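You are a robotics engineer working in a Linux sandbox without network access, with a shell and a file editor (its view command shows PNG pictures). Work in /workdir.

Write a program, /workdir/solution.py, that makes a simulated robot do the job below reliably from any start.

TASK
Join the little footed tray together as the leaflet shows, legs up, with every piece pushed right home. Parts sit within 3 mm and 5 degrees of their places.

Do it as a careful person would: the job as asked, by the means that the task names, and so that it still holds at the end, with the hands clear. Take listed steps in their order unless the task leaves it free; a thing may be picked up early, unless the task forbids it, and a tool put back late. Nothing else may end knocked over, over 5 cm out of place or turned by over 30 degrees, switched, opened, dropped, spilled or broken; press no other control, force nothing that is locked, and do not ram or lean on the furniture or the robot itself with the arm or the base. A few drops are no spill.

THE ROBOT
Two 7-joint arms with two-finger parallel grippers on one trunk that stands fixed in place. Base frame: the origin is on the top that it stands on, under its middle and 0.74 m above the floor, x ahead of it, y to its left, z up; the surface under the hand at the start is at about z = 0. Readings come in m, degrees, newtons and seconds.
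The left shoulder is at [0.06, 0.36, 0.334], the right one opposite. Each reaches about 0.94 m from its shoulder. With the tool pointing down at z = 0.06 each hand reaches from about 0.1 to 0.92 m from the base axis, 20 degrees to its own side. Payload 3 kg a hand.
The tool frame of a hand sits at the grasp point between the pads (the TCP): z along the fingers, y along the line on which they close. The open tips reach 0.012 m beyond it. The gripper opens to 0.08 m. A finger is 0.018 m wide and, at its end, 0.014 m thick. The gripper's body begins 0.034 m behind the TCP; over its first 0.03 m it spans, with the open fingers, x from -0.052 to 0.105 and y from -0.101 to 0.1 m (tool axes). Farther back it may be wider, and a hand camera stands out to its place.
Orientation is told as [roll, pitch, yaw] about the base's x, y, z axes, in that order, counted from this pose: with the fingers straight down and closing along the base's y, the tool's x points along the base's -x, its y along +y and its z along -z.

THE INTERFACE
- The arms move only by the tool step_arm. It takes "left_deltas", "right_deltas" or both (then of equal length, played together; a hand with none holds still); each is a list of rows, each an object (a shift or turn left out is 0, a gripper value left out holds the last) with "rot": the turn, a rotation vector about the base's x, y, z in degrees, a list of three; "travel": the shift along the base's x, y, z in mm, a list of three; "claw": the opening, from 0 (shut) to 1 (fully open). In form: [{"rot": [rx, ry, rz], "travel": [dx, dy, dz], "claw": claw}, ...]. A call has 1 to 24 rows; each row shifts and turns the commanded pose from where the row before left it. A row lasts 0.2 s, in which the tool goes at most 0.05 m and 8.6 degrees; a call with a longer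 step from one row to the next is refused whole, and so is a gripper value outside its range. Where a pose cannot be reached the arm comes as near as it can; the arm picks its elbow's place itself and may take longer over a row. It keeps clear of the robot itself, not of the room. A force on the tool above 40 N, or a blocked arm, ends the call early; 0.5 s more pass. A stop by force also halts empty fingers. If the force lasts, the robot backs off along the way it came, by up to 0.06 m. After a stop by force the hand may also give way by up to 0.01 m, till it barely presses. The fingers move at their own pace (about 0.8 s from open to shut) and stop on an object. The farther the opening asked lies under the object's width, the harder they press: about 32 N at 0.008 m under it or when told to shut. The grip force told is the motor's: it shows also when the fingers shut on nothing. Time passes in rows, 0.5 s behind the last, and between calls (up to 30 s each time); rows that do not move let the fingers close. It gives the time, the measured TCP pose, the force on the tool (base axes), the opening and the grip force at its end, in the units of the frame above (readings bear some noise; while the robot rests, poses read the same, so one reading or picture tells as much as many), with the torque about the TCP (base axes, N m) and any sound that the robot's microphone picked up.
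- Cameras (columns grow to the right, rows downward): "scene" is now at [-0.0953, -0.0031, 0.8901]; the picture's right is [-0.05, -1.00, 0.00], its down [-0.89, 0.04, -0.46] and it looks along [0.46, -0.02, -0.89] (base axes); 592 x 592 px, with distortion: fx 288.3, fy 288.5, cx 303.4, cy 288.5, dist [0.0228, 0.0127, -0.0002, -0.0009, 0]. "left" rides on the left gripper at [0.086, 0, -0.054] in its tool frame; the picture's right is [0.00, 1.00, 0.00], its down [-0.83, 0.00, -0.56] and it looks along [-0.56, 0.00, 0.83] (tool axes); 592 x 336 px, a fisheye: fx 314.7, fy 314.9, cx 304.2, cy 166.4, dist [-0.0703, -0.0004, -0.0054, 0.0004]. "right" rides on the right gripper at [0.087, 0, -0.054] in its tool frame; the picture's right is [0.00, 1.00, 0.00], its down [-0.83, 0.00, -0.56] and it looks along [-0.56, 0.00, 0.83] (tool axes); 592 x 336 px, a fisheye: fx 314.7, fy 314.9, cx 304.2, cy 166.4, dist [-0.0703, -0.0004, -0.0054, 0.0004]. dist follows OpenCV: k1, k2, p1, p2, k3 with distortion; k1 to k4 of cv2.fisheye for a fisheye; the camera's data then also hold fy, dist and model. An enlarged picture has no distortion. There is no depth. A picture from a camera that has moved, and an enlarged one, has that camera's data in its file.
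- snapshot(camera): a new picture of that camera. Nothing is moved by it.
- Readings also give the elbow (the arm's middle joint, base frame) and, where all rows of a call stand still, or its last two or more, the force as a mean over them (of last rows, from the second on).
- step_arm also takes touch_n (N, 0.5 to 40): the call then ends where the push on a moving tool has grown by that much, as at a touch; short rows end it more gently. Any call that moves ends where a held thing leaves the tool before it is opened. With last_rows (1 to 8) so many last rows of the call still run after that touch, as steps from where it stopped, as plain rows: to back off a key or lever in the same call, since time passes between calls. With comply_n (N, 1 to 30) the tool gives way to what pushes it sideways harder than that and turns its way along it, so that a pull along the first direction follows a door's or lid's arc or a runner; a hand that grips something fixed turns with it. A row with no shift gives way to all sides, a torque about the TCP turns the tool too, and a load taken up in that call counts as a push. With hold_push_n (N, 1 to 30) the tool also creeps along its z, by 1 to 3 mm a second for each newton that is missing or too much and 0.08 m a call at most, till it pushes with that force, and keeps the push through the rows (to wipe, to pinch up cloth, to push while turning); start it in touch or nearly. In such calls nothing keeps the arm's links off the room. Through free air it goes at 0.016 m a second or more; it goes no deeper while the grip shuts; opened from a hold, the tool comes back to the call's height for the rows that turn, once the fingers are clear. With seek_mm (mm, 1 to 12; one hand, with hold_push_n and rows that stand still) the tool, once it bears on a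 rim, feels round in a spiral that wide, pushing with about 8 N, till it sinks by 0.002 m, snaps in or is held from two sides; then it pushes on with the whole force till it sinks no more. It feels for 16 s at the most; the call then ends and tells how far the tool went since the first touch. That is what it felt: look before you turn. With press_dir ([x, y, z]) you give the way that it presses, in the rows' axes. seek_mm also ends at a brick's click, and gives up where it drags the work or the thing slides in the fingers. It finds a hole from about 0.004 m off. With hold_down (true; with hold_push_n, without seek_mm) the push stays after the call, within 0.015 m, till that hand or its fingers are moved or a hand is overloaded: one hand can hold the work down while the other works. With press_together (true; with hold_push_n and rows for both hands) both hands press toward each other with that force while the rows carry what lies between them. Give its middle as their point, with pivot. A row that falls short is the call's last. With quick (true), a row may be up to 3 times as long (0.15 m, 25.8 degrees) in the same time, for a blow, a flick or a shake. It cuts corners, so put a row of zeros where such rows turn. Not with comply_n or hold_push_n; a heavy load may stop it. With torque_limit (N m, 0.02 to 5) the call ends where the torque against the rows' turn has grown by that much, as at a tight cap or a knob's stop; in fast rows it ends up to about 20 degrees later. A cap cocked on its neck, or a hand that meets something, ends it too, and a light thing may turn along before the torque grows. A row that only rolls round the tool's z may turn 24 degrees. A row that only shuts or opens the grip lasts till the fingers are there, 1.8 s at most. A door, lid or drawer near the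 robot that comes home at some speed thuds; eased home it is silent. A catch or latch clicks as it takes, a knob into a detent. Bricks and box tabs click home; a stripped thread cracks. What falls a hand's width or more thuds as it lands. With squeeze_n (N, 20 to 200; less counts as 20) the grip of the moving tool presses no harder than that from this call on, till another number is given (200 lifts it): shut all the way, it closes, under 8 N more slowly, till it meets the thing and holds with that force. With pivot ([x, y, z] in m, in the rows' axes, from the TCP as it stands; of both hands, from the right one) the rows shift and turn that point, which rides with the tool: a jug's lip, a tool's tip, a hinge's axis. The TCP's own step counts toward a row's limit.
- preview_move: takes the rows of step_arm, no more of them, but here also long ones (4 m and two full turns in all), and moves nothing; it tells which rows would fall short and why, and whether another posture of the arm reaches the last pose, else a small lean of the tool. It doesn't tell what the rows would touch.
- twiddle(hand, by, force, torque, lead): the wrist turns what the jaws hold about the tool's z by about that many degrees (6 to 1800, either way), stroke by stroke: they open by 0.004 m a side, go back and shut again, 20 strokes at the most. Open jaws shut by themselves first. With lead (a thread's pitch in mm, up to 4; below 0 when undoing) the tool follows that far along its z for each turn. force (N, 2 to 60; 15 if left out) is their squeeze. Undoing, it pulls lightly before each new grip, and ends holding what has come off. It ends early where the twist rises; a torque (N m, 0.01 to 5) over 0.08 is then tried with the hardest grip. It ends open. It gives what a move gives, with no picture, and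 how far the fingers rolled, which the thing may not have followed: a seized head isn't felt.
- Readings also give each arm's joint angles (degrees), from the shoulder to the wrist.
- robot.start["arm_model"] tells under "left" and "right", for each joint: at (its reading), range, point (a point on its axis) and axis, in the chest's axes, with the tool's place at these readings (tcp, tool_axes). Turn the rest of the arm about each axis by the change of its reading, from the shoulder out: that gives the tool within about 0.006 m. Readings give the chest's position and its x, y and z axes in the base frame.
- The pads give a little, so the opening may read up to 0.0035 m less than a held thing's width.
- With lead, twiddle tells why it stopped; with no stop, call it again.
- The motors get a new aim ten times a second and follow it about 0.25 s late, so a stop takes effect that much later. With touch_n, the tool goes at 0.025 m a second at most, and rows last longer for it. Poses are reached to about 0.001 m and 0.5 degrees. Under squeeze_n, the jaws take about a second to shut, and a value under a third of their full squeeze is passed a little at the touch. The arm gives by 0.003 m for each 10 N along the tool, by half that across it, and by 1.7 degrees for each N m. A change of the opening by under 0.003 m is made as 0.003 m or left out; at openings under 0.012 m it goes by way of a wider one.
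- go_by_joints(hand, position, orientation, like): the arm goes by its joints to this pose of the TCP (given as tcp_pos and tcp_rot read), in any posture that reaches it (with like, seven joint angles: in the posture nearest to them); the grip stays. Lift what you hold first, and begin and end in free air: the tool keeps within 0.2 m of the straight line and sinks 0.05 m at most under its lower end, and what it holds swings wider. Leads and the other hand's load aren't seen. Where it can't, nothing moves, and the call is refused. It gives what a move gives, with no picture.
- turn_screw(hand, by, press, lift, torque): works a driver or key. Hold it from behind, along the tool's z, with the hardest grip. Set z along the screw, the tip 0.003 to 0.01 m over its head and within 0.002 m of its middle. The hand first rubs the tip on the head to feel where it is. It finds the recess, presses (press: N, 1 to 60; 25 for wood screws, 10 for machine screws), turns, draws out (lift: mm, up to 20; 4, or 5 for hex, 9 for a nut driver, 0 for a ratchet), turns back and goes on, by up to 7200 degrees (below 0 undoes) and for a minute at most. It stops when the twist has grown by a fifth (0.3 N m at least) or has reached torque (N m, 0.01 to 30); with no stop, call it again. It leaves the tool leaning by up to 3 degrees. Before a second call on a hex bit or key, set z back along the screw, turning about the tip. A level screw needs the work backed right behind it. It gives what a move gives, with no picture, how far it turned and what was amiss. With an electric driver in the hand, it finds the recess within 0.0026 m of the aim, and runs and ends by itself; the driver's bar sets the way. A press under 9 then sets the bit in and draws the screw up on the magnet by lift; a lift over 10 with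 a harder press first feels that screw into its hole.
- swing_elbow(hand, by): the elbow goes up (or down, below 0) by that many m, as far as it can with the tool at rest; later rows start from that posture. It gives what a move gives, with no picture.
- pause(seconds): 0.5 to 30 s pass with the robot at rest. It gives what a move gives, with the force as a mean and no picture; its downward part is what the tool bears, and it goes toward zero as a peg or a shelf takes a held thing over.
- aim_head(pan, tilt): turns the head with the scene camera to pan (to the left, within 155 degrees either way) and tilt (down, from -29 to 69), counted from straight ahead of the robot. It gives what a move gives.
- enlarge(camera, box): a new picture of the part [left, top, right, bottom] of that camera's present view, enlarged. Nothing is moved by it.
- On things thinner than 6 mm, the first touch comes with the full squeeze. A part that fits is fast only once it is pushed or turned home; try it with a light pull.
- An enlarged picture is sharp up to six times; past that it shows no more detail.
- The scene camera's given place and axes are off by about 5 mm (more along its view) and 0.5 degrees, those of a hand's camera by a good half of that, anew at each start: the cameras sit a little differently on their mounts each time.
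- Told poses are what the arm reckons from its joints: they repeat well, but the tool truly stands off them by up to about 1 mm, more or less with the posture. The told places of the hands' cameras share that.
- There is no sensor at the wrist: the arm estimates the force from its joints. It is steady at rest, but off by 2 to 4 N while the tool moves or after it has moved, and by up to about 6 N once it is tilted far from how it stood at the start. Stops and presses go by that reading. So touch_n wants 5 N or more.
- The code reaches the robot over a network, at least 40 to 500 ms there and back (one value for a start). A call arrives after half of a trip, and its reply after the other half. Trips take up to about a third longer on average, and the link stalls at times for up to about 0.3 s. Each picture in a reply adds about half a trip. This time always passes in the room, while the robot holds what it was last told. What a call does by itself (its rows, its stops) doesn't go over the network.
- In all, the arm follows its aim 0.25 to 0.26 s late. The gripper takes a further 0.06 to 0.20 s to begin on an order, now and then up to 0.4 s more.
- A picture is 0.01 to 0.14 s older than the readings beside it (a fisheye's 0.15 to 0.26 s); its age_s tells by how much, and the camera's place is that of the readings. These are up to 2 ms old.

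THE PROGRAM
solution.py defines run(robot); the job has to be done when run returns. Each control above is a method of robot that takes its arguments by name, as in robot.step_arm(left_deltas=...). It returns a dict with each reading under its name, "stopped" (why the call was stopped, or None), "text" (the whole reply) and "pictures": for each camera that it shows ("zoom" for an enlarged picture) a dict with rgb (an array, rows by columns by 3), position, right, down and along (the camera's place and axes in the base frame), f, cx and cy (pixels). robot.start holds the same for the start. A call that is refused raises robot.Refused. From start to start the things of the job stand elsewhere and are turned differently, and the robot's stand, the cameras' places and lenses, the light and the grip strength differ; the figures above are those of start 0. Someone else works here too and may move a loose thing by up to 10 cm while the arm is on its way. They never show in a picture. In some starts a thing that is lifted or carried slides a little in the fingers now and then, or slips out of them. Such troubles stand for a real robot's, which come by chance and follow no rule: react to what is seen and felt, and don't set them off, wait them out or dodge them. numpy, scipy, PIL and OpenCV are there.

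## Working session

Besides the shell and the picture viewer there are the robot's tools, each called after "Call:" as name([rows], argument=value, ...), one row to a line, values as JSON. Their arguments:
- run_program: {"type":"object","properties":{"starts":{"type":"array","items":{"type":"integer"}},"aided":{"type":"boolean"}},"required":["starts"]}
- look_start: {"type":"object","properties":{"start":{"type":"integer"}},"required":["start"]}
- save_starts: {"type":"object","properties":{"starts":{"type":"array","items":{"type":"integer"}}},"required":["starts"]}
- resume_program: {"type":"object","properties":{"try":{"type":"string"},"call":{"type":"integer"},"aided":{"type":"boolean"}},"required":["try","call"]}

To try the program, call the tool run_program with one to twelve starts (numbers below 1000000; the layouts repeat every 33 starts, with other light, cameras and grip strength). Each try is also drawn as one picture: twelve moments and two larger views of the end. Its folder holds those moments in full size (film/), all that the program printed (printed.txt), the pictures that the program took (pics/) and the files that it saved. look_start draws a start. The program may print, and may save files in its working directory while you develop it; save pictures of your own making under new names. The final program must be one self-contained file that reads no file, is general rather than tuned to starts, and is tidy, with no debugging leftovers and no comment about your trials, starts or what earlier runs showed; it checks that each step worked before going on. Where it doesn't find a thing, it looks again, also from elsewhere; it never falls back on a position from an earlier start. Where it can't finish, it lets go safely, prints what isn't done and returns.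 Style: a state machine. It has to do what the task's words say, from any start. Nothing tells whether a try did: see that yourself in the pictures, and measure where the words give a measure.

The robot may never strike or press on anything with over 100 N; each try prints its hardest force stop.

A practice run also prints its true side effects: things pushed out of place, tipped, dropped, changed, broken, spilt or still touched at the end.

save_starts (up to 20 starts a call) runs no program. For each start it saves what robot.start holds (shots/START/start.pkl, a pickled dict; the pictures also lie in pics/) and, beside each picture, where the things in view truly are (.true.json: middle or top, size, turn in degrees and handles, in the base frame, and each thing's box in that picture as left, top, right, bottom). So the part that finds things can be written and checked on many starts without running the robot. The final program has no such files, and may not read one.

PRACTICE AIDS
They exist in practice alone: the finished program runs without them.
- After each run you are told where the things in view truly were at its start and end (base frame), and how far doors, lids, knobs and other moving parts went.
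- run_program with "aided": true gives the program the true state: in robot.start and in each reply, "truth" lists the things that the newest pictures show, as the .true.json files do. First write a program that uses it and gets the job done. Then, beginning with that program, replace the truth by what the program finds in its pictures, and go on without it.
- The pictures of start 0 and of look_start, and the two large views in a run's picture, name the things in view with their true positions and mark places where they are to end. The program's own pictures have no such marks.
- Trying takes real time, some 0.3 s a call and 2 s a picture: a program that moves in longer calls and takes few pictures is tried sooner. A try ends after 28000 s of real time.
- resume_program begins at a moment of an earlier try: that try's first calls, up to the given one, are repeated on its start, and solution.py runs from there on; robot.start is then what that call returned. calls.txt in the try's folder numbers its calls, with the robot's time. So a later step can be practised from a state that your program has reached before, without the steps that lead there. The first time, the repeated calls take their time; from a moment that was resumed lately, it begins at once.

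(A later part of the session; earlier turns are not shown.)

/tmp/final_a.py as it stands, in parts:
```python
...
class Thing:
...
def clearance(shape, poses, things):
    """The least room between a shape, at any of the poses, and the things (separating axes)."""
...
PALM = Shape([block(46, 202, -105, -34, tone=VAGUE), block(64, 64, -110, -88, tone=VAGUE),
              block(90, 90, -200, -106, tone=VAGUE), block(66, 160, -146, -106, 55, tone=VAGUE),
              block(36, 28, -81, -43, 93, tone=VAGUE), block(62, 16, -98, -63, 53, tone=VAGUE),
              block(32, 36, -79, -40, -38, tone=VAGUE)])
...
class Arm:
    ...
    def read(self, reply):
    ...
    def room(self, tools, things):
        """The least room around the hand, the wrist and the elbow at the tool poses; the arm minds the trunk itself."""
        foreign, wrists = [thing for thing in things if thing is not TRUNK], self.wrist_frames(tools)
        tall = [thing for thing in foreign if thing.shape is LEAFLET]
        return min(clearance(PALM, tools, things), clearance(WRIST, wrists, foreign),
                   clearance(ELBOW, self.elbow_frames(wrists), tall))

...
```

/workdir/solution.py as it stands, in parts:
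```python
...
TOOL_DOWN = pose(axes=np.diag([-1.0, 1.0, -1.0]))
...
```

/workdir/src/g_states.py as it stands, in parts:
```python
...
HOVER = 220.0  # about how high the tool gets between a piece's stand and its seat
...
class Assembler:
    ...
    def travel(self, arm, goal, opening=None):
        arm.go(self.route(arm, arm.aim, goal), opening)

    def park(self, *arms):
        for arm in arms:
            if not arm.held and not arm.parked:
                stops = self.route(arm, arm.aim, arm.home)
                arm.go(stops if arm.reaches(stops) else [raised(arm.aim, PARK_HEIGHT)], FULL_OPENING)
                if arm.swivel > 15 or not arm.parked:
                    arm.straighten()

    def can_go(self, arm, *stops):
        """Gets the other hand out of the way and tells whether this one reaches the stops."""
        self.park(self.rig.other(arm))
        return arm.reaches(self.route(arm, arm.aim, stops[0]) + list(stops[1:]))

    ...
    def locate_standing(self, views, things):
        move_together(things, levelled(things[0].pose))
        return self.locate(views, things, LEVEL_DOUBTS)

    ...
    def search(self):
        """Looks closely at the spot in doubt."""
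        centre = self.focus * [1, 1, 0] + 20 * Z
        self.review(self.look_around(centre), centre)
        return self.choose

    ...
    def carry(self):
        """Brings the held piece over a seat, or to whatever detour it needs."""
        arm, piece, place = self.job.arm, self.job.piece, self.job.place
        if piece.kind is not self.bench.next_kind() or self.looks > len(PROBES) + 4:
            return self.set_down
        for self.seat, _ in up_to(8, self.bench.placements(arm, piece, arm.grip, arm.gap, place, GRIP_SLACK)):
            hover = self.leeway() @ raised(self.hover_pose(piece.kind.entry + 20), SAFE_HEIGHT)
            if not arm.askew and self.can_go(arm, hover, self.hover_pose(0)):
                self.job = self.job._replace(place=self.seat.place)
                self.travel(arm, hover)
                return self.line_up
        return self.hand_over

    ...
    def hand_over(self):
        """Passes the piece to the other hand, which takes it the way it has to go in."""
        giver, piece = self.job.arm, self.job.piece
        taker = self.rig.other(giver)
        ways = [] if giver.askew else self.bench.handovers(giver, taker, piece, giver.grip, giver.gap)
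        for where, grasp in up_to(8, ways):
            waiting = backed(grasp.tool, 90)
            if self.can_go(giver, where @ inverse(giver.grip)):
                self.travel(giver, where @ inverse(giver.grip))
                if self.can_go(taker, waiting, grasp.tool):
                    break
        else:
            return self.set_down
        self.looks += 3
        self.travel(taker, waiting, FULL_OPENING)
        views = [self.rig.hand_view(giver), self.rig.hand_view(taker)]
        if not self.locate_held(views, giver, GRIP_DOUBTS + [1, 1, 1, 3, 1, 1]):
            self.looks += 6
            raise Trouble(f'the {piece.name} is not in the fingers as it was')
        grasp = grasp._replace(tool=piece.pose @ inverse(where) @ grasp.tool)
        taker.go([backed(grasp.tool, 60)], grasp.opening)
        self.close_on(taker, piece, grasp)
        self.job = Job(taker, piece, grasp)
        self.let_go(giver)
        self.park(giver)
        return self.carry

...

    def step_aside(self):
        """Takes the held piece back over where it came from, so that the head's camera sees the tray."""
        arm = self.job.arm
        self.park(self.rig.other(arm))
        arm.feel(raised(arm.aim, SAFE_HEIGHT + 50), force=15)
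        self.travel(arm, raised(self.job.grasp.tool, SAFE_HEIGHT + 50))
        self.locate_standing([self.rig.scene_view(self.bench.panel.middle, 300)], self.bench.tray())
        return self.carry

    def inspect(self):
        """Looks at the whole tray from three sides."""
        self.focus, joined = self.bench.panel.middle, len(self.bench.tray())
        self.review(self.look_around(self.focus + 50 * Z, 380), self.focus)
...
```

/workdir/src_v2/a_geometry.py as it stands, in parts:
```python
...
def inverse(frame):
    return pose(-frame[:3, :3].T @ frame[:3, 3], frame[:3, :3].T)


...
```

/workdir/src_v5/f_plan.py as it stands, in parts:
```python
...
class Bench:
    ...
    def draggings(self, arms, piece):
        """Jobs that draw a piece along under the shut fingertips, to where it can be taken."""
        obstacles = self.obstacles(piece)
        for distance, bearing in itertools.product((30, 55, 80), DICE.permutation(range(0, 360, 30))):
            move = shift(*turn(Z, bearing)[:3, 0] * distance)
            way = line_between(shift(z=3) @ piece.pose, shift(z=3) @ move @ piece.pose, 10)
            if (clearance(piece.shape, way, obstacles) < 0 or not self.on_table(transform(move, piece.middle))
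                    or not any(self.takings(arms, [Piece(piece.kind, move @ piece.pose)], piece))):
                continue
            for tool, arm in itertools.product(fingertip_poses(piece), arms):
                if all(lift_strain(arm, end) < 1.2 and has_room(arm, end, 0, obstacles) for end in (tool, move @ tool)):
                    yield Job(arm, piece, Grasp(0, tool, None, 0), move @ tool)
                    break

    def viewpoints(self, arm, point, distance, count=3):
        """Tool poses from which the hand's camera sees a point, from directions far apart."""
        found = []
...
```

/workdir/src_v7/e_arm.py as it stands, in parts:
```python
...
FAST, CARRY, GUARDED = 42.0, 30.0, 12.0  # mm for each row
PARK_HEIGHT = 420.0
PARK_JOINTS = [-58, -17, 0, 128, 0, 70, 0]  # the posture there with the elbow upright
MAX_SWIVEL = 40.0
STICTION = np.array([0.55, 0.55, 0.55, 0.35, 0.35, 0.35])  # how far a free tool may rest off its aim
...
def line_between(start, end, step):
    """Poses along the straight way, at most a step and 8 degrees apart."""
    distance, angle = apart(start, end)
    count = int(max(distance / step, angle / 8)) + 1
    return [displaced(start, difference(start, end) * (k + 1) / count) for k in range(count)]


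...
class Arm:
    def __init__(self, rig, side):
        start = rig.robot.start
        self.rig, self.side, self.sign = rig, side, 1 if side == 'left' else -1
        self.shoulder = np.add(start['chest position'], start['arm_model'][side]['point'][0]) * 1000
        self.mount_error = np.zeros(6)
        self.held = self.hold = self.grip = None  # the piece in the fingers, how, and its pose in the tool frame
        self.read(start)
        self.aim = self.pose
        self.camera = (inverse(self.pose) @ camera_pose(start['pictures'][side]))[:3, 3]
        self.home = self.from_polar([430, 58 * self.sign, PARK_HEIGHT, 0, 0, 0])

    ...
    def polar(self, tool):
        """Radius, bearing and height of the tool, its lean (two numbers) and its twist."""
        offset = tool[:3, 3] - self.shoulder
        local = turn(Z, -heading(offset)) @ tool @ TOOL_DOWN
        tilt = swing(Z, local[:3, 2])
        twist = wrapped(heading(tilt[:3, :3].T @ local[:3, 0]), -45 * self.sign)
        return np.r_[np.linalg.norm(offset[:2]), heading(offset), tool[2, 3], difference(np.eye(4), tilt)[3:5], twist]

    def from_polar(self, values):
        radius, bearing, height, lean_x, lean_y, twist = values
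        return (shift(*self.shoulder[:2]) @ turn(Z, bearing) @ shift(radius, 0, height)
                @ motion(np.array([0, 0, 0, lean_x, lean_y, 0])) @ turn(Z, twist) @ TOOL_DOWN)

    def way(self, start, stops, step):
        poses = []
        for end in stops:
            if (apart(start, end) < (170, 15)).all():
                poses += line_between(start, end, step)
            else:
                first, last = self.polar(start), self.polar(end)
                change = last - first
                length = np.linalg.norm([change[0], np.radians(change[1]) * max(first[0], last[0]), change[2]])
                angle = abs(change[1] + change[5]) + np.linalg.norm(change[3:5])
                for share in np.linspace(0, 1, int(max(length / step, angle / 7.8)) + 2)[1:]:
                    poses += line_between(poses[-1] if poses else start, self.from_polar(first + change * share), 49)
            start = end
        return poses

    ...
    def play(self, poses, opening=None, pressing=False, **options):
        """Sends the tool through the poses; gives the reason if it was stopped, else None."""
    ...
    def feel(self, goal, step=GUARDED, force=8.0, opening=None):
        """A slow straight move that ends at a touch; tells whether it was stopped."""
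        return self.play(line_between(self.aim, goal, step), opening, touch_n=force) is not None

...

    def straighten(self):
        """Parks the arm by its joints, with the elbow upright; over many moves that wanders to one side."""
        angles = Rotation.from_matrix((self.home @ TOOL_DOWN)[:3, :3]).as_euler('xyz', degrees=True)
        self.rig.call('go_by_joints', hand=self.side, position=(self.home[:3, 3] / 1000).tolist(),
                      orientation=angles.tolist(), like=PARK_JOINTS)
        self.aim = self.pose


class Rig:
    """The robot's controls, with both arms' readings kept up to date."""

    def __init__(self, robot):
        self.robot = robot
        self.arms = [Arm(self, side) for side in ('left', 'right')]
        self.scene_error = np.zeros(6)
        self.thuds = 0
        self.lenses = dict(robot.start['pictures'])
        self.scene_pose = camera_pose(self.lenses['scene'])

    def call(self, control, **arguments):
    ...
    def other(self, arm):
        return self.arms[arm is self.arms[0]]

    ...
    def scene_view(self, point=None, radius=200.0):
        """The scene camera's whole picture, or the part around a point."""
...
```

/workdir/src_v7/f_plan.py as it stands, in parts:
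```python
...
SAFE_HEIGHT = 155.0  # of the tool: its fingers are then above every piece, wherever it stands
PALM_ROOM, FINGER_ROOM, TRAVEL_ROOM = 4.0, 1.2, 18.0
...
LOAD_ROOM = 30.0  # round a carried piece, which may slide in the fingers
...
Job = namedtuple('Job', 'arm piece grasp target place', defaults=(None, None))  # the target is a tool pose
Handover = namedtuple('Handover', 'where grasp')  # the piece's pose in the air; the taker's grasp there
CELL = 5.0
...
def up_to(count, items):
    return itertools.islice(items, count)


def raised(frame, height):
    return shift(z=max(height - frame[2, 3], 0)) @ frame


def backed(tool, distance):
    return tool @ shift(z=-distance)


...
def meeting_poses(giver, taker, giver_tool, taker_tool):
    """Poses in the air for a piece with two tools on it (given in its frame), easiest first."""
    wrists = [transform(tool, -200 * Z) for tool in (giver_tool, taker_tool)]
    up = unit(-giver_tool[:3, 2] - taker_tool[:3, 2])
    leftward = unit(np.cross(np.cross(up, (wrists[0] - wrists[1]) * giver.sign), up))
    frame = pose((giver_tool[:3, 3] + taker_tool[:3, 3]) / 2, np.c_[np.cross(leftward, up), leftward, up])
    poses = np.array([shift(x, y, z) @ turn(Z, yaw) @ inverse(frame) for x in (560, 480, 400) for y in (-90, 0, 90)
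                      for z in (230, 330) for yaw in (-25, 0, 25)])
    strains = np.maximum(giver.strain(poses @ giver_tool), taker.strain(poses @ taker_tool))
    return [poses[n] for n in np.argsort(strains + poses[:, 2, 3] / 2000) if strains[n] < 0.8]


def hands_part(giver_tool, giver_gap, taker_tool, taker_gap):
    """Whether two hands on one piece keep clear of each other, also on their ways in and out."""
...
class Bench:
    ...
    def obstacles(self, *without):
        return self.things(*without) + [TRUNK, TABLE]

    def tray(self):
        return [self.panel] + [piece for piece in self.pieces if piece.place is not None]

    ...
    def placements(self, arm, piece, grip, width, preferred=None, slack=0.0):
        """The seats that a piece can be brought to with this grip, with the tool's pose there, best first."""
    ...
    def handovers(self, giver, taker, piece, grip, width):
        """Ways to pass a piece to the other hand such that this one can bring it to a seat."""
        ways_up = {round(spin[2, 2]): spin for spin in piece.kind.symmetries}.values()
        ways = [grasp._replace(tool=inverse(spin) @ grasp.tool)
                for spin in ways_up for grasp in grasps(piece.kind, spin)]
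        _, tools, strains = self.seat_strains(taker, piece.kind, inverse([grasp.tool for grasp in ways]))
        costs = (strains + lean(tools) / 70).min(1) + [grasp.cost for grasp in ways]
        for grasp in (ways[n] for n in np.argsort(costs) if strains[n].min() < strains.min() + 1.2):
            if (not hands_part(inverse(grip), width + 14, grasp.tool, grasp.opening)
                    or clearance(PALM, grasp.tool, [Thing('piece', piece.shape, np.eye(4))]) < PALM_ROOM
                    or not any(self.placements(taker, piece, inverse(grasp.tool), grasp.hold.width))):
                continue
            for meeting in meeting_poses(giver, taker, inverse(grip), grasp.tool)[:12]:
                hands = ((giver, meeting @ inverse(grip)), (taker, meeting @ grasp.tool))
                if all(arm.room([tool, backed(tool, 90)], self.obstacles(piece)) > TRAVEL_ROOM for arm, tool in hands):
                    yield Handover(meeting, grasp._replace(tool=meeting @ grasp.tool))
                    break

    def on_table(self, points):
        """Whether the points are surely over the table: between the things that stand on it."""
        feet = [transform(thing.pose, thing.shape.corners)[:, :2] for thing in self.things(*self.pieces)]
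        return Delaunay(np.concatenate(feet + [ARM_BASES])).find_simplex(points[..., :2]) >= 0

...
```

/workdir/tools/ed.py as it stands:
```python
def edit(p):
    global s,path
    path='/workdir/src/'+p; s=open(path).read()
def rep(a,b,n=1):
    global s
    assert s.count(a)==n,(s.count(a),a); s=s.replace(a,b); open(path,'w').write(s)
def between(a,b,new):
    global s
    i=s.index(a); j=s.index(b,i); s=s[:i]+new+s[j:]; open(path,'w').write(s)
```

```bash
cd /workdir && cat tools/ed.py && cat tools/drop_harness.py && cat > /tmp/e1.py <<'EOF'
exec(open('/workdir/tools/ed.py').read())
edit('src/f_plan.py')
rep("""Handover = namedtuple('Handover', 'where grasp')  # the piece's pose in the air; the taker's grasp there""",
    """Handover = namedtuple('Handover', 'where job')  # the piece's pose in the air; the taker's job from there""")
rep("for z in (230, 330) for yaw", "for z in (230, 280, 330) for yaw")
between("""        for grasp in (ways[n] for n in np.argsort(costs) if strains[n].min() < strains.min() + 1.2):""", """    def on_table(""",
"""        obstacles = self.obstacles(piece)
        for grasp in (ways[n] for n in np.argsort(costs) if strains[n].min() < strains.min() + 1.2):
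            if (not hands_part(inverse(grip), width + 14, grasp.tool, grasp.opening)
                    or clearance(PALM, grasp.tool, [Thing('piece', piece.shape, np.eye(4))]) < PALM_ROOM):
                continue
            meetings = (where for where in meeting_poses(giver, taker, inverse(grip), grasp.tool)
                        if clearance(piece.shape, where, obstacles) > 1.5 * LOAD_ROOM
                        and all(arm.room([where @ tool, where @ backed(tool, 90)], obstacles) > TRAVEL_ROOM
                                for arm, tool in ((giver, inverse(grip)), (taker, grasp.tool))))
            for seat, target in up_to(1, self.placements(taker, piece, inverse(grasp.tool), grasp.hold.width)):
                for where in up_to(1, meetings):
                    yield Handover(where, Job(taker, piece, grasp._replace(tool=where @ grasp.tool), target, seat.place))

""")
EOF
sed -n '/def handovers/,/def on_table/p' src/f_plan.py
```

```text
def edit(p):
    global s,path
    path='/workdir/src/'+p; s=open(path).read()
def rep(a,b,n=1):
    global s
    assert s.count(a)==n,(s.count(a),a); s=s.replace(a,b); open(path,'w').write(s)
def between(a,b,new):
    global s
    i=s.index(a); j=s.index(b,i); s=s[:i]+new+s[j:]; open(path,'w').write(s)

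_MAX=24
def _setup(A):
    """test harness: lets go of the carried piece at random points, to exercise the recovery"""
    seed=int(abs(A.rig.scene_pose[:3,3]).sum()*1e4)%100000+int(A.rig.lenses['scene']['rgb'].sum()%1000)
    rng=np.random.default_rng(seed); picks=set(rng.choice(13,3,replace=False)); count=[0]
    def mk(arm,play):
        def g(poses,opening=None,pressing=False,**o):
            if DEV.get('state')=='carry' and arm.held and len(poses)>9:
                count[0]+=1
                if count[0]-1 in picks:
                    k=int(rng.integers(2,min(len(poses)-3,19)))
                    rows=rows_through(arm.aim,poses[:k+3]); rows[k-1]['claw']=min(1,(arm.gap+25)/80)
                    A.rig.call('step_arm',**{arm.side+'_deltas':rows}); arm.aim=poses[k+2]
                    play([arm.aim]*2); play([arm.aim]*2,0); play([arm.aim]*3,0)
                    print('DROP',arm.held.name,_d(arm.pose),'gap',arm.gap); DEV['drops']=DEV.get('drops',[])+[arm.held.name]
                    return 'test drop of a '+arm.held.name
            return play(poses,opening,pressing,**o)
        return g
    for arm in A.rig.arms: arm.play=mk(arm,arm.play)
    def handovers(self, giver, taker, piece, grip, width):
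        """Ways to pass a piece to the other hand such that this one can bring it to a seat."""
        ways_up = {round(spin[2, 2]): spin for spin in piece.kind.symmetries}.values()
        ways = [grasp._replace(tool=inverse(spin) @ grasp.tool)
                for spin in ways_up for grasp in grasps(piece.kind, spin)]
        _, tools, strains = self.seat_strains(taker, piece.kind, inverse([grasp.tool for grasp in ways]))
        costs = (strains + lean(tools) / 70).min(1) + [grasp.cost for grasp in ways]
        for grasp in (ways[n] for n in np.argsort(costs) if strains[n].min() < strains.min() + 1.2):
            if (not hands_part(inverse(grip), width + 14, grasp.tool, grasp.opening)
                    or clearance(PALM, grasp.tool, [Thing('piece', piece.shape, np.eye(4))]) < PALM_ROOM
                    or not any(self.placements(taker, piece, inverse(grasp.tool), grasp.hold.width))):
                continue
            for meeting in meeting_poses(giver, taker, inverse(grip), grasp.tool)[:12]:
                hands = ((giver, meeting @ inverse(grip)), (taker, meeting @ grasp.tool))
                if all(arm.room([tool, backed(tool, 90)], self.obstacles(piece)) > TRAVEL_ROOM for arm, tool in hands):
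                    yield Handover(meeting, grasp._replace(tool=meeting @ grasp.tool))
                    break

    def on_table(self, points):
```

```bash
cd /workdir && python - <<'EOF'
import glob,re
n=0;bad=0
for f in sorted(glob.glob('runs/02[4-9]*/log.txt')+glob.glob('runs/03*/log.txt')):
    st=None; buf=[]
    for l in open(f):
        if l.startswith('['):
            if st=='hand_over':
                n+=1
                u=[x for x in buf if 'preview' in x or 'Setback' in x]
                js=[re.search(r'j\[(.*?)\]',x).group(1) for x in buf if ' j[' in x]
                print(f[5:17],l.split()[0],len(u),js[:1],js[-1:], [x.strip()[:170] for x in u[:2]])
            st=l[1:l.index(']')]; buf=[]
        else: buf.append(l)
print(n)
EOF
```

```text
024_start17/ [set_down] 0 [] [] []
024_start19/ [carry] 0 ['-5 18 14'] ['-42  84  80'] []
024_start22/ [set_down] 0 [] [] []
024_start26/ [carry] 0 ['-19   5  37'] ['-65 -24   6'] []
025_start28/ [carry] 0 [' 5 12 33'] ['-38  36  68'] []
025_start28/ [set_down] 0 [] [] []
025_start28/ [carry] 0 ['-1  3 27'] ['-27  48  67'] []
025_start29/ [carry] 0 ['-16  18  32'] ['21 19  7'] []
025_start29/ [set_down] 0 [] [] []
025_start30/ [carry] 0 ['-55 -56  96'] ['-24   4  38'] []
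025_start31/ [carry] 0 ['12  3 13'] ['-21  40  60'] []
025_start31/ [set_down] 0 [] [] []
025_start31/ [carry] 0 ['-30   7  48'] ['-17  18  69'] []
025_start32/ [carry] 0 ['-2 18 16'] ['-13  25  47'] []
025_start32/ [carry] 0 [' -8 -13  49'] [' -3 -22  40'] []
025_start34/ [set_down] 0 [] [] []
025_start34/ [carry] 0 [' 1 32 37'] ['-72  60  86'] []
025_start34/ [set_down] 0 [] [] []
025_start34/ [set_down] 0 [] [] []
025_start34/ [set_down] 0 [] [] []
025_start34/ [set_down] 0 [] [] []
025_start34/ [set_down] 0 [] [] []
025_start34/ [set_down] 0 [] [] []
025_start34/ [set_down] 0 [] [] []
025_start34/ [set_down] 0 [] [] []
025_start34/ [set_down] 0 [] [] []
025_start34/ [set_down] 0 [] [] []
025_start34/ [set_down] 0 [] [] []
025_start35/ [set_down] 0 [] [] []
027_start31/ [carry] 0 ['18 17 27'] [' 0 19 10'] []
028_start36/ [carry] 0 ['48 13  4'] ['-23   4  37'] []
028_start36/ [carry] 0 ['46 13  6'] ['-17   4  32'] []
028_start37/ [carry] 0 [' 7 28 43'] ['-20  18  35'] []
028_start38/ [recover] 1 [] [] ['Setback: the long apron is not in the fingers as it was.']
028_start38/ [recover] 1 [] [] ['Setback: the long apron is not in the fingers as it was.']
028_start38/ [recover] 1 [] [] ['Setback: the long apron is not in the fingers as it was.']
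028_start38/ [recover] 1 [] [] ['Setback: the long apron is not in the fingers as it was.']
028_start38/ [recover] 1 ['114   8 -56'] ['114   8 -56'] ['Setback: the right arm was stopped: stopped in row 20 (right hand): the held thing left the tool; the commanded pose is now the measured one.']
028_start38/ [recover] 1 [] [] ['Setback: the long apron is not in the fingers as it was.']
028_start38/ [carry] 0 ['-23   5  41'] ['-9 16 43'] []
028_start38/ [carry] 0 [' 60  15 -11'] ['-60  12  76'] []
028_start38/ [carry] 0 [' 0 15 15'] ['-15  26  63'] []
028_start40/ [carry] 0 ['30 22 16'] ['-25  20  40'] []
028_start40/ [carry] 0 [' 79  17 -30'] ['-41   8  56'] []
028_start42/ [carry] 0 ['45 13  6'] ['-47   7  63'] []
028_start43/ [carry] 0 ['-2 16 17'] ['-25  32  58'] []
028_start43/ [carry] 0 [' 8 12 22'] ['-61  33  96'] []
028_start44/ [carry] 0 ['54 14 -3'] ['-36   4  50'] []
028_start44/ [set_down] 0 [] [] []
028_start45/ [carry] 0 ['29 22 17'] ['-35  23  51'] []
029_start46/ [carry] 0 ['-15  16  33'] ['26 20  4'] []
029_start47/ [carry] 0 [' 67   8 -23'] ['-90  30 109'] []
029_start47/ [carry] 0 ['19 17 26'] [' 7 19  2'] []
029_start49/ [carry] 0 [' 0 29 44'] ['-40  27  57'] []
029_start50/ [carry] 0 ['-16   3  41'] [' 6 27 28'] []
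029_start50/ [carry] 0 ['24 16 19'] ['-20  26  31'] []
029_start50/ [carry] 0 [' 74  16 -25'] ['-70  53  90'] []
029_start51/ [carry] 0 ['31  7 -4'] ['-7 31 42'] []
029_start51/ [carry] 0 ['13 25 35'] [' 24  16 -15'] []
029_start51/ [carry] 0 [' 4 11 33'] ['-29  30  56'] []
029_start52/ [carry] 0 ['24 17 22'] ['-33  24  49'] []
029_start54/ [carry] 0 ['-12  16  29'] [' 4 18 42'] []
029_start54/ [carry] 0 ['27  0  8'] ['-14  -1  46'] []
029_start56/ [carry] 0 ['17 18 29'] ['-6 20 16'] []
029_start57/ [carry] 0 ['65  1 -6'] [' 29  -9 -10'] []
029_start57/ [carry] 0 ['151 -32 -91'] ['-79  76  93'] []
029_start57/ [set_down] 0 [] [] []
029_start57/ [carry] 0 ['-118  -34  122'] ['-115  -36   46'] []
029_start57/ [set_down] 0 [] [] []
029_start57/ [set_down] 0 [] [] []
029_start57/ [set_down] 0 [] [] []
029_start57/ [set_down] 0 [] [] []
029_start57/ [set_down] 0 [] [] []
029_start57/ [set_down] 0 [] [] []
029_start57/ [set_down] 0 [] [] []
029_start57/ [set_down] 0 [] [] []
029_start57/ [set_down] 0 [] [] []
029_start57/ [set_down] 0 [] [] []
029_start57/ [set_down] 0 [] [] []
029_start57/ [set_down] 0 [] [] []
029_start57/ [set_down] 0 [] [] []
029_start57/ [set_down] 0 [] [] []
82
```

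```bash
cd /workdir && cat > /tmp/e1.py <<'EOF'
exec(open('/workdir/tools/ed.py').read())
edit('f_plan.py')
rep("""Handover = namedtuple('Handover', 'where grasp')  # the piece's pose in the air; the taker's grasp there""",
    """Handover = namedtuple('Handover', 'where job')  # the piece's pose in the air; the taker's job from there""")
rep("for z in (230, 330) for yaw", "for z in (230, 280, 330) for yaw")
between("""        for grasp in (ways[n] for n in np.argsort(costs) if strains[n].min() < strains.min() + 1.2):""", """    def on_table(""",
"""        obstacles = self.obstacles(piece)
        for grasp in (ways[n] for n in np.argsort(costs) if strains[n].min() < strains.min() + 1.2):
            if (not hands_part(inverse(grip), width + 14, grasp.tool, grasp.opening)
                    or clearance(PALM, grasp.tool, [Thing('piece', piece.shape, np.eye(4))]) < PALM_ROOM):
                continue
            for seat, target in up_to(1, self.placements(taker, piece, inverse(grasp.tool), grasp.hold.width)):
                for where in meeting_poses(giver, taker, inverse(grip), grasp.tool):
                    hands = (giver, where @ inverse(grip)), (taker, where @ grasp.tool)
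                    if (clearance(piece.shape, where, obstacles) > 1.5 * LOAD_ROOM
                            and all(arm.room([tool, backed(tool, 90)], obstacles) > TRAVEL_ROOM for arm, tool in hands)):
                        yield Handover(where, Job(taker, piece, grasp._replace(tool=hands[1][1]), target, seat.place))
                        break

""")
edit('e_arm.py')
rep("PARK_JOINTS = [-58, -17, 0, 128, 0, 70, 0]  # the posture there with the elbow upright\n",
    "UPRIGHT_JOINTS = [-17, 0, 128, 0, 70, 0]  # all but the first, at that height with the elbow upright\n")
rep("self.home = self.from_polar([430, 58 * self.sign, PARK_HEIGHT, 0, 0, 0])", "self.home = self.perch(58 * self.sign)")
rep("""    def way(self, start, stops, step):""", """    def perch(self, bearing):
        \"\"\"A comfortable pose high above everything.\"\"\"
        return self.from_polar([430, bearing, PARK_HEIGHT, 0, 0, 0])

    def way(self, start, stops, step):""")
between("    def straighten(self):", "\n\nclass Rig", '''    def straighten(self, perch):
        """Takes the arm to a perch by its joints, with the elbow upright; over many moves that wanders aside."""
        angles = Rotation.from_matrix((perch @ TOOL_DOWN)[:3, :3]).as_euler('xyz', degrees=True)
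        self.rig.call('go_by_joints', hand=self.side, position=(perch[:3, 3] / 1000).tolist(),
                      orientation=angles.tolist(), like=[-self.sign * float(self.polar(perch)[1])] + UPRIGHT_JOINTS)
        self.aim = self.pose
''')
edit('g_states.py')
rep("arm.straighten()", "arm.straighten(arm.home)")
between("        for where, grasp in up_to(8, ways):", "        else:\n            return self.set_down\n        self.looks += 3", """        for where, (_, _, grasp, target, place) in up_to(8, ways):
            waiting = backed(grasp.tool, 90)
            if (self.can_go(giver, where @ inverse(giver.grip))
                    and self.can_go(taker, waiting, grasp.tool, raised(target, HOVER), target)):
                self.travel(giver, where @ inverse(giver.grip))
                if self.can_go(taker, waiting, grasp.tool):
                    break
""")
rep("self.job = Job(taker, piece, grasp)", "self.job = Job(taker, piece, grasp, target, place)")
between("    def step_aside(self):", "        self.locate_standing([self.rig.scene_view(self.bench.panel.middle, 300)]", '''    def step_aside(self):
        """Takes the held piece back over where it came from, or high up to unwind the arm, and looks for the tray."""
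        arm = self.job.arm
        self.looks += 2
        self.park(self.rig.other(arm))
        arm.feel(raised(arm.aim, SAFE_HEIGHT + 50), force=15)
        if arm.swivel > MAX_SWIVEL:
            arm.play(line_between(arm.aim, raised(arm.aim, PARK_HEIGHT), CARRY))
            arm.straighten(arm.perch(arm.polar(arm.aim)[1]))
        else:
            self.travel(arm, raised(self.job.grasp.tool, SAFE_HEIGHT + 50))
''')
EOF
python /tmp/e1.py && ./build.sh final && awk 'length>120' solution.py; P=runs/031_start123; cat $P/printed.txt; ls $P/pics/*.png | sed 's/.*\///' | tail -42 | tr '\n' ' '
```

```text
2064 solution.py
                            and all(arm.room([tool, backed(tool, 90)], obstacles) > TRAVEL_ROOM for arm, tool in hands)):
Joined a long apron.
Joined a long apron.
Joined a short apron.
Joined a short apron.
Joined a leg.
Joined a leg.
Joined a leg.
Joined a leg.
Joined a stretcher.
Joined a stretcher.
Setback: the tray is not where it was.
Setback: the tray is not where it was.
Setback: the tray is not where it was.
Joined a foot runner.
Joined a foot runner.
The tray is joined.
449_zoom.png 453_zoom.png 454_zoom.png 467_zoom.png 468_zoom.png 476_zoom.png 486_zoom.png 487_zoom.png 494_zoom.png 496_zoom.png 510_zoom.png 511_zoom.png 515_zoom.png 516_zoom.png 528_zoom.png 529_zoom.png 535_zoom.png 539_zoom.png 548_zoom.png 558_zoom.png 563_zoom.png 568_zoom.png 573_zoom.png 579_zoom.png 584_zoom.png 595_zoom.png 599_zoom.png 603_zoom.png 612_zoom.png 616_zoom.png 630_zoom.png 639_zoom.png 640_zoom.png 652_zoom.png 653_zoom.png 661_zoom.png 671_zoom.png 672_zoom.png 684_zoom.png 685_zoom.png 694_zoom.png 698_zoom.png 
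```

```bash
cd /workdir && P=runs/031_start123/pics; python tools/mont.py view/a.png 4 0.62 $(for n in 548 558 563 568 573 579 584 630 639 640 652 653; do echo $P/${n}_zoom.png; done); for n in 548 558 568 579 639; do cat $P/${n}_zoom.json; echo; done; cat src/c_vision.py
```

```text
{"position": [0.1747, -0.0556, 0.1868], "right": [0.9933, -0.1145, -0.0162], "down": [-0.0627, -0.6507, 0.7567], "along": [-0.0972, -0.7507, -0.6535], "f": 406.6, "cx": 315.5, "cy": 291.9, "age_s": 0.214}
{"position": [0.3725, 0.1188, 0.188], "right": [-0.0513, -0.9986, 0.0016], "down": [-0.575, 0.0309, 0.8176], "along": [-0.8166, 0.041, -0.5759], "f": 406.6, "cx": 315.5, "cy": 291.9, "age_s": 0.213}
{"position": [0.3719, 0.1182, 0.1878], "right": [-0.0512, -0.9987, 0.0017], "down": [-0.5766, 0.0309, 0.8164], "along": [-0.8154, 0.0409, -0.5775], "f": 406.6, "cx": 315.5, "cy": 291.9, "age_s": 0.21}
{"position": [0.3722, 0.1177, 0.1871], "right": [-0.0522, -0.9987, 0.0001], "down": [-0.5735, 0.0301, 0.8186], "along": [-0.8175, 0.0426, -0.5743], "f": 406.6, "cx": 315.5, "cy": 291.9, "age_s": 0.22}
{"position": [0.3943, 0.3225, 0.2205], "right": [-0.0479, -0.9989, -0.0011], "down": [-0.8282, 0.0391, 0.5591], "along": [-0.5584, 0.0277, -0.8292], "f": 406.6, "cx": 315.5, "cy": 291.9, "age_s": 0.19}


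# ---------------------------------------------------------------------------------------------
# Pictures, and fitting the models to them
# ---------------------------------------------------------------------------------------------

# Agreements of a fitted thing with the pictures: enough to keep believing in a pose, enough to
# take up a new one, and enough to look no further.
FAINT, SEEN, CLEAR = 0.33, 0.45, 0.58
MOUNT_DOUBT = np.array([4, 4, 5, 0.5, 0.5, 0.5])  # of a camera's told pose, in its own axes
SHOT_DOUBT = np.array([0.5, 0.5, 0.5, 0.07, 0.07, 0.07])  # what differs from picture to picture


def camera_pose(picture):
    axes = np.transpose([picture[name] for name in ('right', 'down', 'along')])
    return pose(np.array(picture['position']) * 1000, Rotation.from_matrix(axes).as_matrix())


def undistorted(picture):
    """The picture as a pinhole camera would take it: colours, valid pixels, focal length, centre."""
    rgb, focal = picture['rgb'], picture['f']
    centre = np.array([picture['cx'], picture['cy']])
    size, valid = np.array(rgb.shape[1::-1]), np.ones(rgb.shape[:2], np.uint8)
    if picture.get('model') not in ('fisheye', 'radial'):
        return rgb, valid, focal, centre
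    fisheye = picture['model'] == 'fisheye'
    border = np.array([90, 24]) * fisheye
    lens = np.array([[focal, 0, centre[0]], [0, picture['fy'], centre[1]], [0, 0, 1]])
    centre = centre + border
    pinhole = np.array([[focal, 0, centre[0]], [0, focal, centre[1]], [0, 0, 1]])
    make_maps = cv2.fisheye.initUndistortRectifyMap if fisheye else cv2.initUndistortRectifyMap
    maps = make_maps(lens, np.array(picture['dist'], float), np.eye(3), pinhole,
                     tuple(int(n) for n in size + 2 * border), cv2.CV_32FC1)
    rgb = cv2.remap(rgb, *maps, cv2.INTER_CUBIC, borderMode=cv2.BORDER_REPLICATE)
    return rgb, cv2.remap(valid, *maps, cv2.INTER_NEAREST), focal, centre


class View:
    """A picture with its camera's pose. The mount error is shared by all views of a camera."""

    def __init__(self, picture, mount_error, screens=()):
        rgb, valid, self.focal, self.centre = undistorted(picture)
        self.told = camera_pose(picture)
        self.mount_error, self.shot_error = mount_error, np.zeros(6)
        self.screens = list(screens)  # parts of the robot that hide things
        self.valid = cv2.erode(valid, np.ones((7, 7), np.uint8), borderValue=0).astype(np.float32)
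        rgb = rgb.astype(np.float32)
        redness = np.log(cv2.GaussianBlur(rgb, (0, 0), 0.8) + 12) @ np.float32([1, -1.6, 0.6])
        counts, steps = np.histogram(redness, 22, (-0.14, 0.08))
        self.image = np.dstack([rgb, redness - np.float32(steps[counts.argmax()] + 0.005)])

    @property
    def pose(self):
        return self.told @ motion(self.mount_error + self.shot_error)

    def project(self, points):
        local = transform(inverse(self.pose), points)
        return local[..., :2] / np.maximum(local[..., 2:], 1) * self.focal + self.centre

    def rays(self, pixels):
        local = np.c_[(pixels - self.centre) / self.focal, np.ones(len(pixels))]
        return unit(local) @ self.pose[:3, :3].T


def lookup(image, pixels, border=cv2.BORDER_CONSTANT):
    """The image's values at an array (rows, columns, 2) of pixel positions."""
    if not pixels.size:
        return np.zeros(pixels.shape[:2] + image.shape[2:])
    return cv2.remap(image, pixels.astype(np.float32), None, cv2.INTER_LINEAR, borderMode=border)


class Edges:
    """The edge points of some things that a view can see, and the picture's edges near each."""

    PEAKS = 8

    def __init__(self, view, things, scenery):
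        self.view, self.things = view, things
        points = np.concatenate([transform(t.pose, t.shape.points) for t in things])
        tangents = np.concatenate([t.shape.tangents @ t.pose[:3, :3].T for t in things])
        owners = np.concatenate([np.full(len(t.shape.points), n) for n, t in enumerate(things)])
        slacks = np.array([t.shape.slack for t in things])[owners]
        solids = things + [t for t in scenery if t not in things] + view.screens
        eye = view.pose[:3, 3]
        ranges, rays = np.linalg.norm(points - eye, axis=1), unit(points - eye)
        across = np.cross(rays, tangents)
        seen = (lookup(view.valid, view.project(points)[None])[0] > 0.99) & (rays @ view.pose[:3, 2] > 0.3)
        seen &= (np.linalg.norm(across, axis=1) > 0.2) & (points[:, 2] > -3)
        seen[seen] = cast(eye, rays[seen], solids)[0] > (ranges - slacks)[seen]
        self.points, self.tangents, self.owners = points[seen], tangents[seen], owners[seen]
        across = unit(across[seen])
        self.pixels = view.project(self.points)
        along = unit(view.project(self.points + 0.1 * self.tangents) - self.pixels)
        normal = along[:, ::-1] * [1, -1]
        scale = ((view.project(self.points + 0.1 * across) - self.pixels) * normal).sum(1, keepdims=True) * 10
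        stride = np.hypot(1, 0.25 * scale)  # a pixel, or more where rounded corners show up close
        self.along, self.normal = along * stride, normal * stride
        self.gradient = across * scale / stride  # strides along the normal for each mm of shift
        self.tones = [cast(eye, view.rays(self.pixels + side * self.normal), solids)[1] for side in (-2, 2)]
        self.offsets = self.strengths = None

    def jacobian(self, frame):
        """Strides that each point moves along its normal for a twist about the given frame."""
        moments = np.radians(np.cross(self.points - frame[:3, 3], self.gradient))
        return np.c_[self.gradient @ frame[:3, :3], moments @ frame[:3, :3]]

    def scan(self, reach):
        """Finds the strongest edges along each normal; those with the wrong colours count less."""
        steps = np.arange(-int(reach) - 4, int(reach) + 4.1, 0.5)
        line = self.pixels[:, None] + self.normal[:, None] * steps[:, None]
        profile = np.mean([lookup(self.view.image, line + side * self.along[:, None], cv2.BORDER_REPLICATE)
                           for side in (-2, -1, 0, 1, 2)], 0)
        rgb, redness = profile[..., :3], profile[..., 3]
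        slope = np.linalg.norm(rgb[:, 7:-4] - rgb[:, 4:-7], axis=2)
        slope = (slope[:, 1:] + slope[:, :-1]) / 2
        left, middle, right = slope[:, :-2], slope[:, 1:-1], slope[:, 2:]
        offsets = steps[7:-7] + 0.25 * (left - right) / np.minimum(left - 2 * middle + right, -1e-6)
        contrast = middle / (rgb[:, 7:-7].mean(2) + 40)
        strengths = contrast ** 2 / (contrast ** 2 + 0.13 ** 2) * (middle > left) * (middle >= right)
        before, after = redness[:, 2:-12], redness[:, 12:-2]
        first, second = (tone[:, None] for tone in self.tones)
        fitting = np.select(
            [np.abs(first - second) == 1, np.maximum(first, second) == RED, first + second == PLAIN],
            [ramp((before - after) * (first - second), -0.03, 0.08), ramp(np.maximum(before, after), 0.03, 0.14),
             1 - ramp(np.maximum(before, after), 0.08, 0.2)], 1.0)
        strengths = strengths * (0.12 + 0.88 * fitting)
        best = np.argsort(-strengths, axis=1)[:, :self.PEAKS]
        self.offsets, self.strengths = (np.take_along_axis(a, best, 1) for a in (offsets, strengths))

    def likelihoods(self, moved, blur):
        return self.strengths * np.exp(-0.5 * np.minimum(((self.offsets - moved[:, None]) / blur) ** 2, 60))


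class Shifting:
    """Unknown: a rigid motion of some things, with its doubt along and about the frame's axes."""

    def __init__(self, things, doubt, frame=None):
        self.things, self.doubt, self.value = things, np.array(doubt, float), np.zeros(6)
        self.frame = shift(*things[0].middle) if frame is None else frame

    def jacobian(self, edges):
        moved = np.array([thing in self.things for thing in edges.things])[edges.owners]
        return edges.jacobian(self.frame) * moved[:, None] if moved.any() else None

    def advance(self, step):
        change = self.frame @ motion(step) @ inverse(self.frame)
        for thing in self.things:
            thing.pose = change @ thing.pose
        self.frame, self.value = change @ self.frame, self.value + step


class CameraError:
    """Unknown: the error of a camera's mount or of a single shot (value is that very array)."""

    def __init__(self, value, doubt):
        self.value, self.doubt = value, np.array(doubt, float)

    def jacobian(self, edges):
        view = edges.view
        return -edges.jacobian(view.pose) if self.value is view.mount_error or self.value is view.shot_error else None

    def advance(self, step):
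        self.value += step


def climb(score, starts, steps, rounds, rng):
    """Random hill climbing from many starts at once; gives the results, best first."""
    for number in range(rounds):
        noise = rng.normal(size=(len(starts), 12, 6)) * steps * 0.82 ** number
        noise *= rng.random(noise.shape) < 0.6
        noise[:, 0] = 0
        trials = starts[:, None] + noise
        scores = score(trials.reshape(-1, 6)).reshape(len(starts), -1)
        starts = trials[np.arange(len(starts)), scores.argmax(1)]
    return starts[np.argsort(-scores.max(1))]


def visible_edges(views, things, scenery):
    return [edges for edges in (Edges(view, things, scenery) for view in views) if len(edges.points)]


def search(views, things, scenery, unknown, share):
    """Finds the best value of one unknown within a share of its doubt."""
    rng, spread, terms = np.random.default_rng(0), unknown.doubt * share, []
    for edges in visible_edges(views, things, scenery):
        jacobian = unknown.jacobian(edges)
        if jacobian is None:
            continue
        reach = int(np.clip(2.5 * np.percentile(np.linalg.norm(jacobian * spread, axis=1), 85), 4, 70))
        edges.scan(reach)
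        chosen = rng.permutation(len(jacobian))[:350]
        table = np.transpose([edges.likelihoods(np.full(len(jacobian), step), max(1, reach / 16)).max(1)
                              for step in range(-reach, reach + 1)])
        terms.append((jacobian[chosen], np.pad(table[chosen], ((0, 0), (1, 1))), reach))
    if not terms:
        return

    def score(steps):
        total = sum(table[np.arange(len(table)), np.clip(steps @ jacobian.T + reach + 1.5, 0, 2 * reach + 2)
                          .astype(int)].mean(1) for jacobian, table, reach in terms)
        return total / len(terms) - 0.004 * (((steps + unknown.value) / unknown.doubt) ** 2).sum(1)

    starts = np.r_[np.zeros((1, 6)), rng.normal(size=(2500, 6)) * spread * rng.uniform(0.2, 1.3, (2500, 1))]
    starts = starts[np.argsort(-score(starts))[:24]]
    unknown.advance(climb(score, starts, spread * 0.4, 14, rng)[0])


def refine(views, things, scenery, unknowns, blurs=(1.5, 0.8)):
    """Adjusts all the unknowns together, each edge point drawn to the picture's edges near it."""
    stiffness = np.concatenate([unknown.doubt for unknown in unknowns]) ** -2.0
    for blur in blurs:
        terms = []
        for edges in visible_edges(views, things, scenery):
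            edges.scan(3 * blur + 1)
            parts = [(n, unknown.jacobian(edges)) for n, unknown in enumerate(unknowns)]
            parts = [(np.arange(6) + 6 * n, jacobian) for n, jacobian in parts if jacobian is not None]
            if parts:
                terms.append((edges, np.concatenate([p[0] for p in parts]), np.hstack([p[1] for p in parts])))
        values, step = np.concatenate([unknown.value for unknown in unknowns]), np.zeros(len(stiffness))
        for width in np.linspace(blur, 0.6 * blur, 6):
            matrix, vector = np.diag(stiffness), -stiffness * values
            for edges, columns, jacobian in terms:
                shares = edges.likelihoods(jacobian @ step[columns], width)
                shares /= shares.sum(1, keepdims=True) + 0.25
                matrix[np.ix_(columns, columns)] += jacobian.T * shares.sum(1) @ jacobian
                vector[columns] += jacobian.T @ (shares * edges.offsets).sum(1)
            step = np.linalg.solve(matrix, vector)
        for unknown, part in zip(unknowns, step.reshape(-1, 6)):
            unknown.advance(part)


def agreement(views, things, scenery):
    """How well the pictures show the things at their poses, 0 to 1; edges of each direction count alike."""
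    matches, directions = [], []
    for edges in visible_edges(views, things, scenery):
        edges.scan(3)
        matches.append(edges.likelihoods(np.zeros(len(edges.points)), 1.1).max(1))
        directions.append(np.abs(edges.tangents @ things[0].pose[:3, :3]).argmax(1))
    if not matches:
        return 0.0
    matches, directions = np.concatenate(matches), np.concatenate(directions)
    counts, sums = np.bincount(directions, minlength=3), np.bincount(directions, matches, 3)
    weights = np.minimum(counts, 15 * len(views))
    return float(weights @ (sums / np.maximum(counts, 1)) / max(weights.sum(), 15))


def exposure(views, thing, scenery):
    """How much of the thing the views should show: edge points seen, for each that it has."""
    sharp = sum(ramp(np.linalg.norm(edges.gradient, axis=1), 0.3, 0.8).sum()
                for edges in visible_edges(views, [thing], scenery))
    return sharp / len(thing.shape.points)


def fit(views, things, scenery, unknown):
    """Searches and refines one unknown."""
    for share in (1.0, 0.3):
        search(views, things, scenery, unknown, share)
    refine(views, things, scenery, [unknown])


def track(views, things, scenery, doubt, frame=None):
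    """Moves the things together to where the pictures show them; gives their agreement."""
    fit(views, things, scenery, Shifting(things, doubt, frame))
    return agreement(views, things, scenery)


def follow(views, things, scenery, doubts, frame=None):
    """Tracks things that have most likely stayed put: a wider doubt has to fit clearly better."""
    before, results = things[0].pose, []
    for rank, doubt in enumerate(doubts):
        quality = track(views, things, scenery, doubt, frame)
        if rank == 0 or quality > SEEN:
            results.append((quality - 0.06 * rank, quality, things[0].pose))
        move_together(things, before)
    _, quality, where = max(results, key=lambda result: result[0])
    if quality > FAINT:
        move_together(things, where)
    return quality


def adjust(views, things, scenery, mounts):
    """Fits the cameras' mounts and the poses of some standing things to all the views together."""
    for thing in things:
        thing.pose = levelled(thing.pose)
    for view in views:
        fit([view], things, scenery, CameraError(view.shot_error, (9, 9, 6, 0.6, 0.6, 0.8)))
    unknowns = [CameraError(mount, MOUNT_DOUBT) for mount in mounts]
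    unknowns += [CameraError(view.shot_error, SHOT_DOUBT) for view in views]
    unknowns += [Shifting([thing], (30, 30, 0.05, 0.02, 0.02, 5)) for thing in things]
    refine(views, things, scenery, unknowns, (3.0, 2.0, 1.2, 0.8))
```

View /workdir/view/a.png

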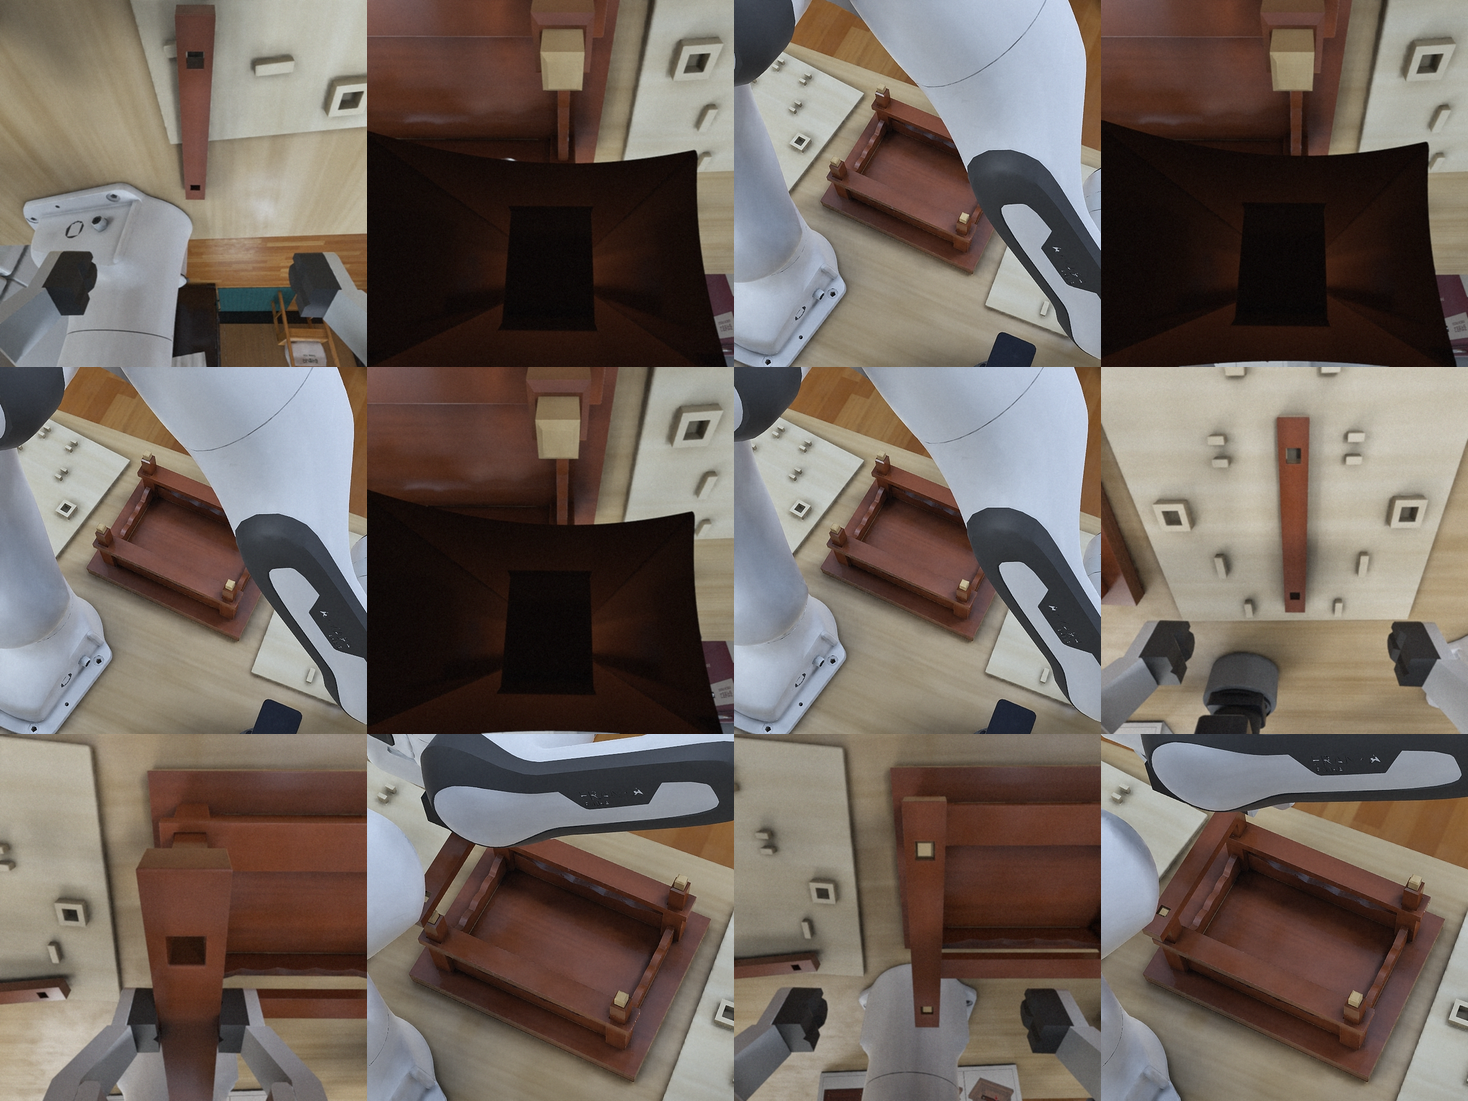

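```bash
cd /workdir && cat t19.py
```

```text
src=open('/workdir/t4.py').read().split("if __name__")[0]; exec(src)
for n in map(int,sys.argv[1:]):
    A=Assembler(FakeRobot(n)); A.bench=b=truth_bench(n); out=[]
    while b.next_kind() and b.loose(b.next_kind()):
        j=next(b.jobs(A.rig.arms,b.loose(b.next_kind())),None)
        if not j: out.append('none'); break
        seat=next(b.placements(j.arm,j.piece,grip_of(j),j.grasp.hold.width,j.place),[None])[0]
        s=max(lift_strain(j.arm,np.array([j.grasp.tool,j.target])))
        tag='' if seat else 'DETOUR'
        seat=seat or b.seats(j.piece.kind)[0]
        out.append('%s%s%.1f'%(tag,j.arm.side[0],s))
        j.piece.place=seat.place; j.piece.pose=b.panel.pose@seat.goal
    print(n,' '.join(out),flush=True)
```

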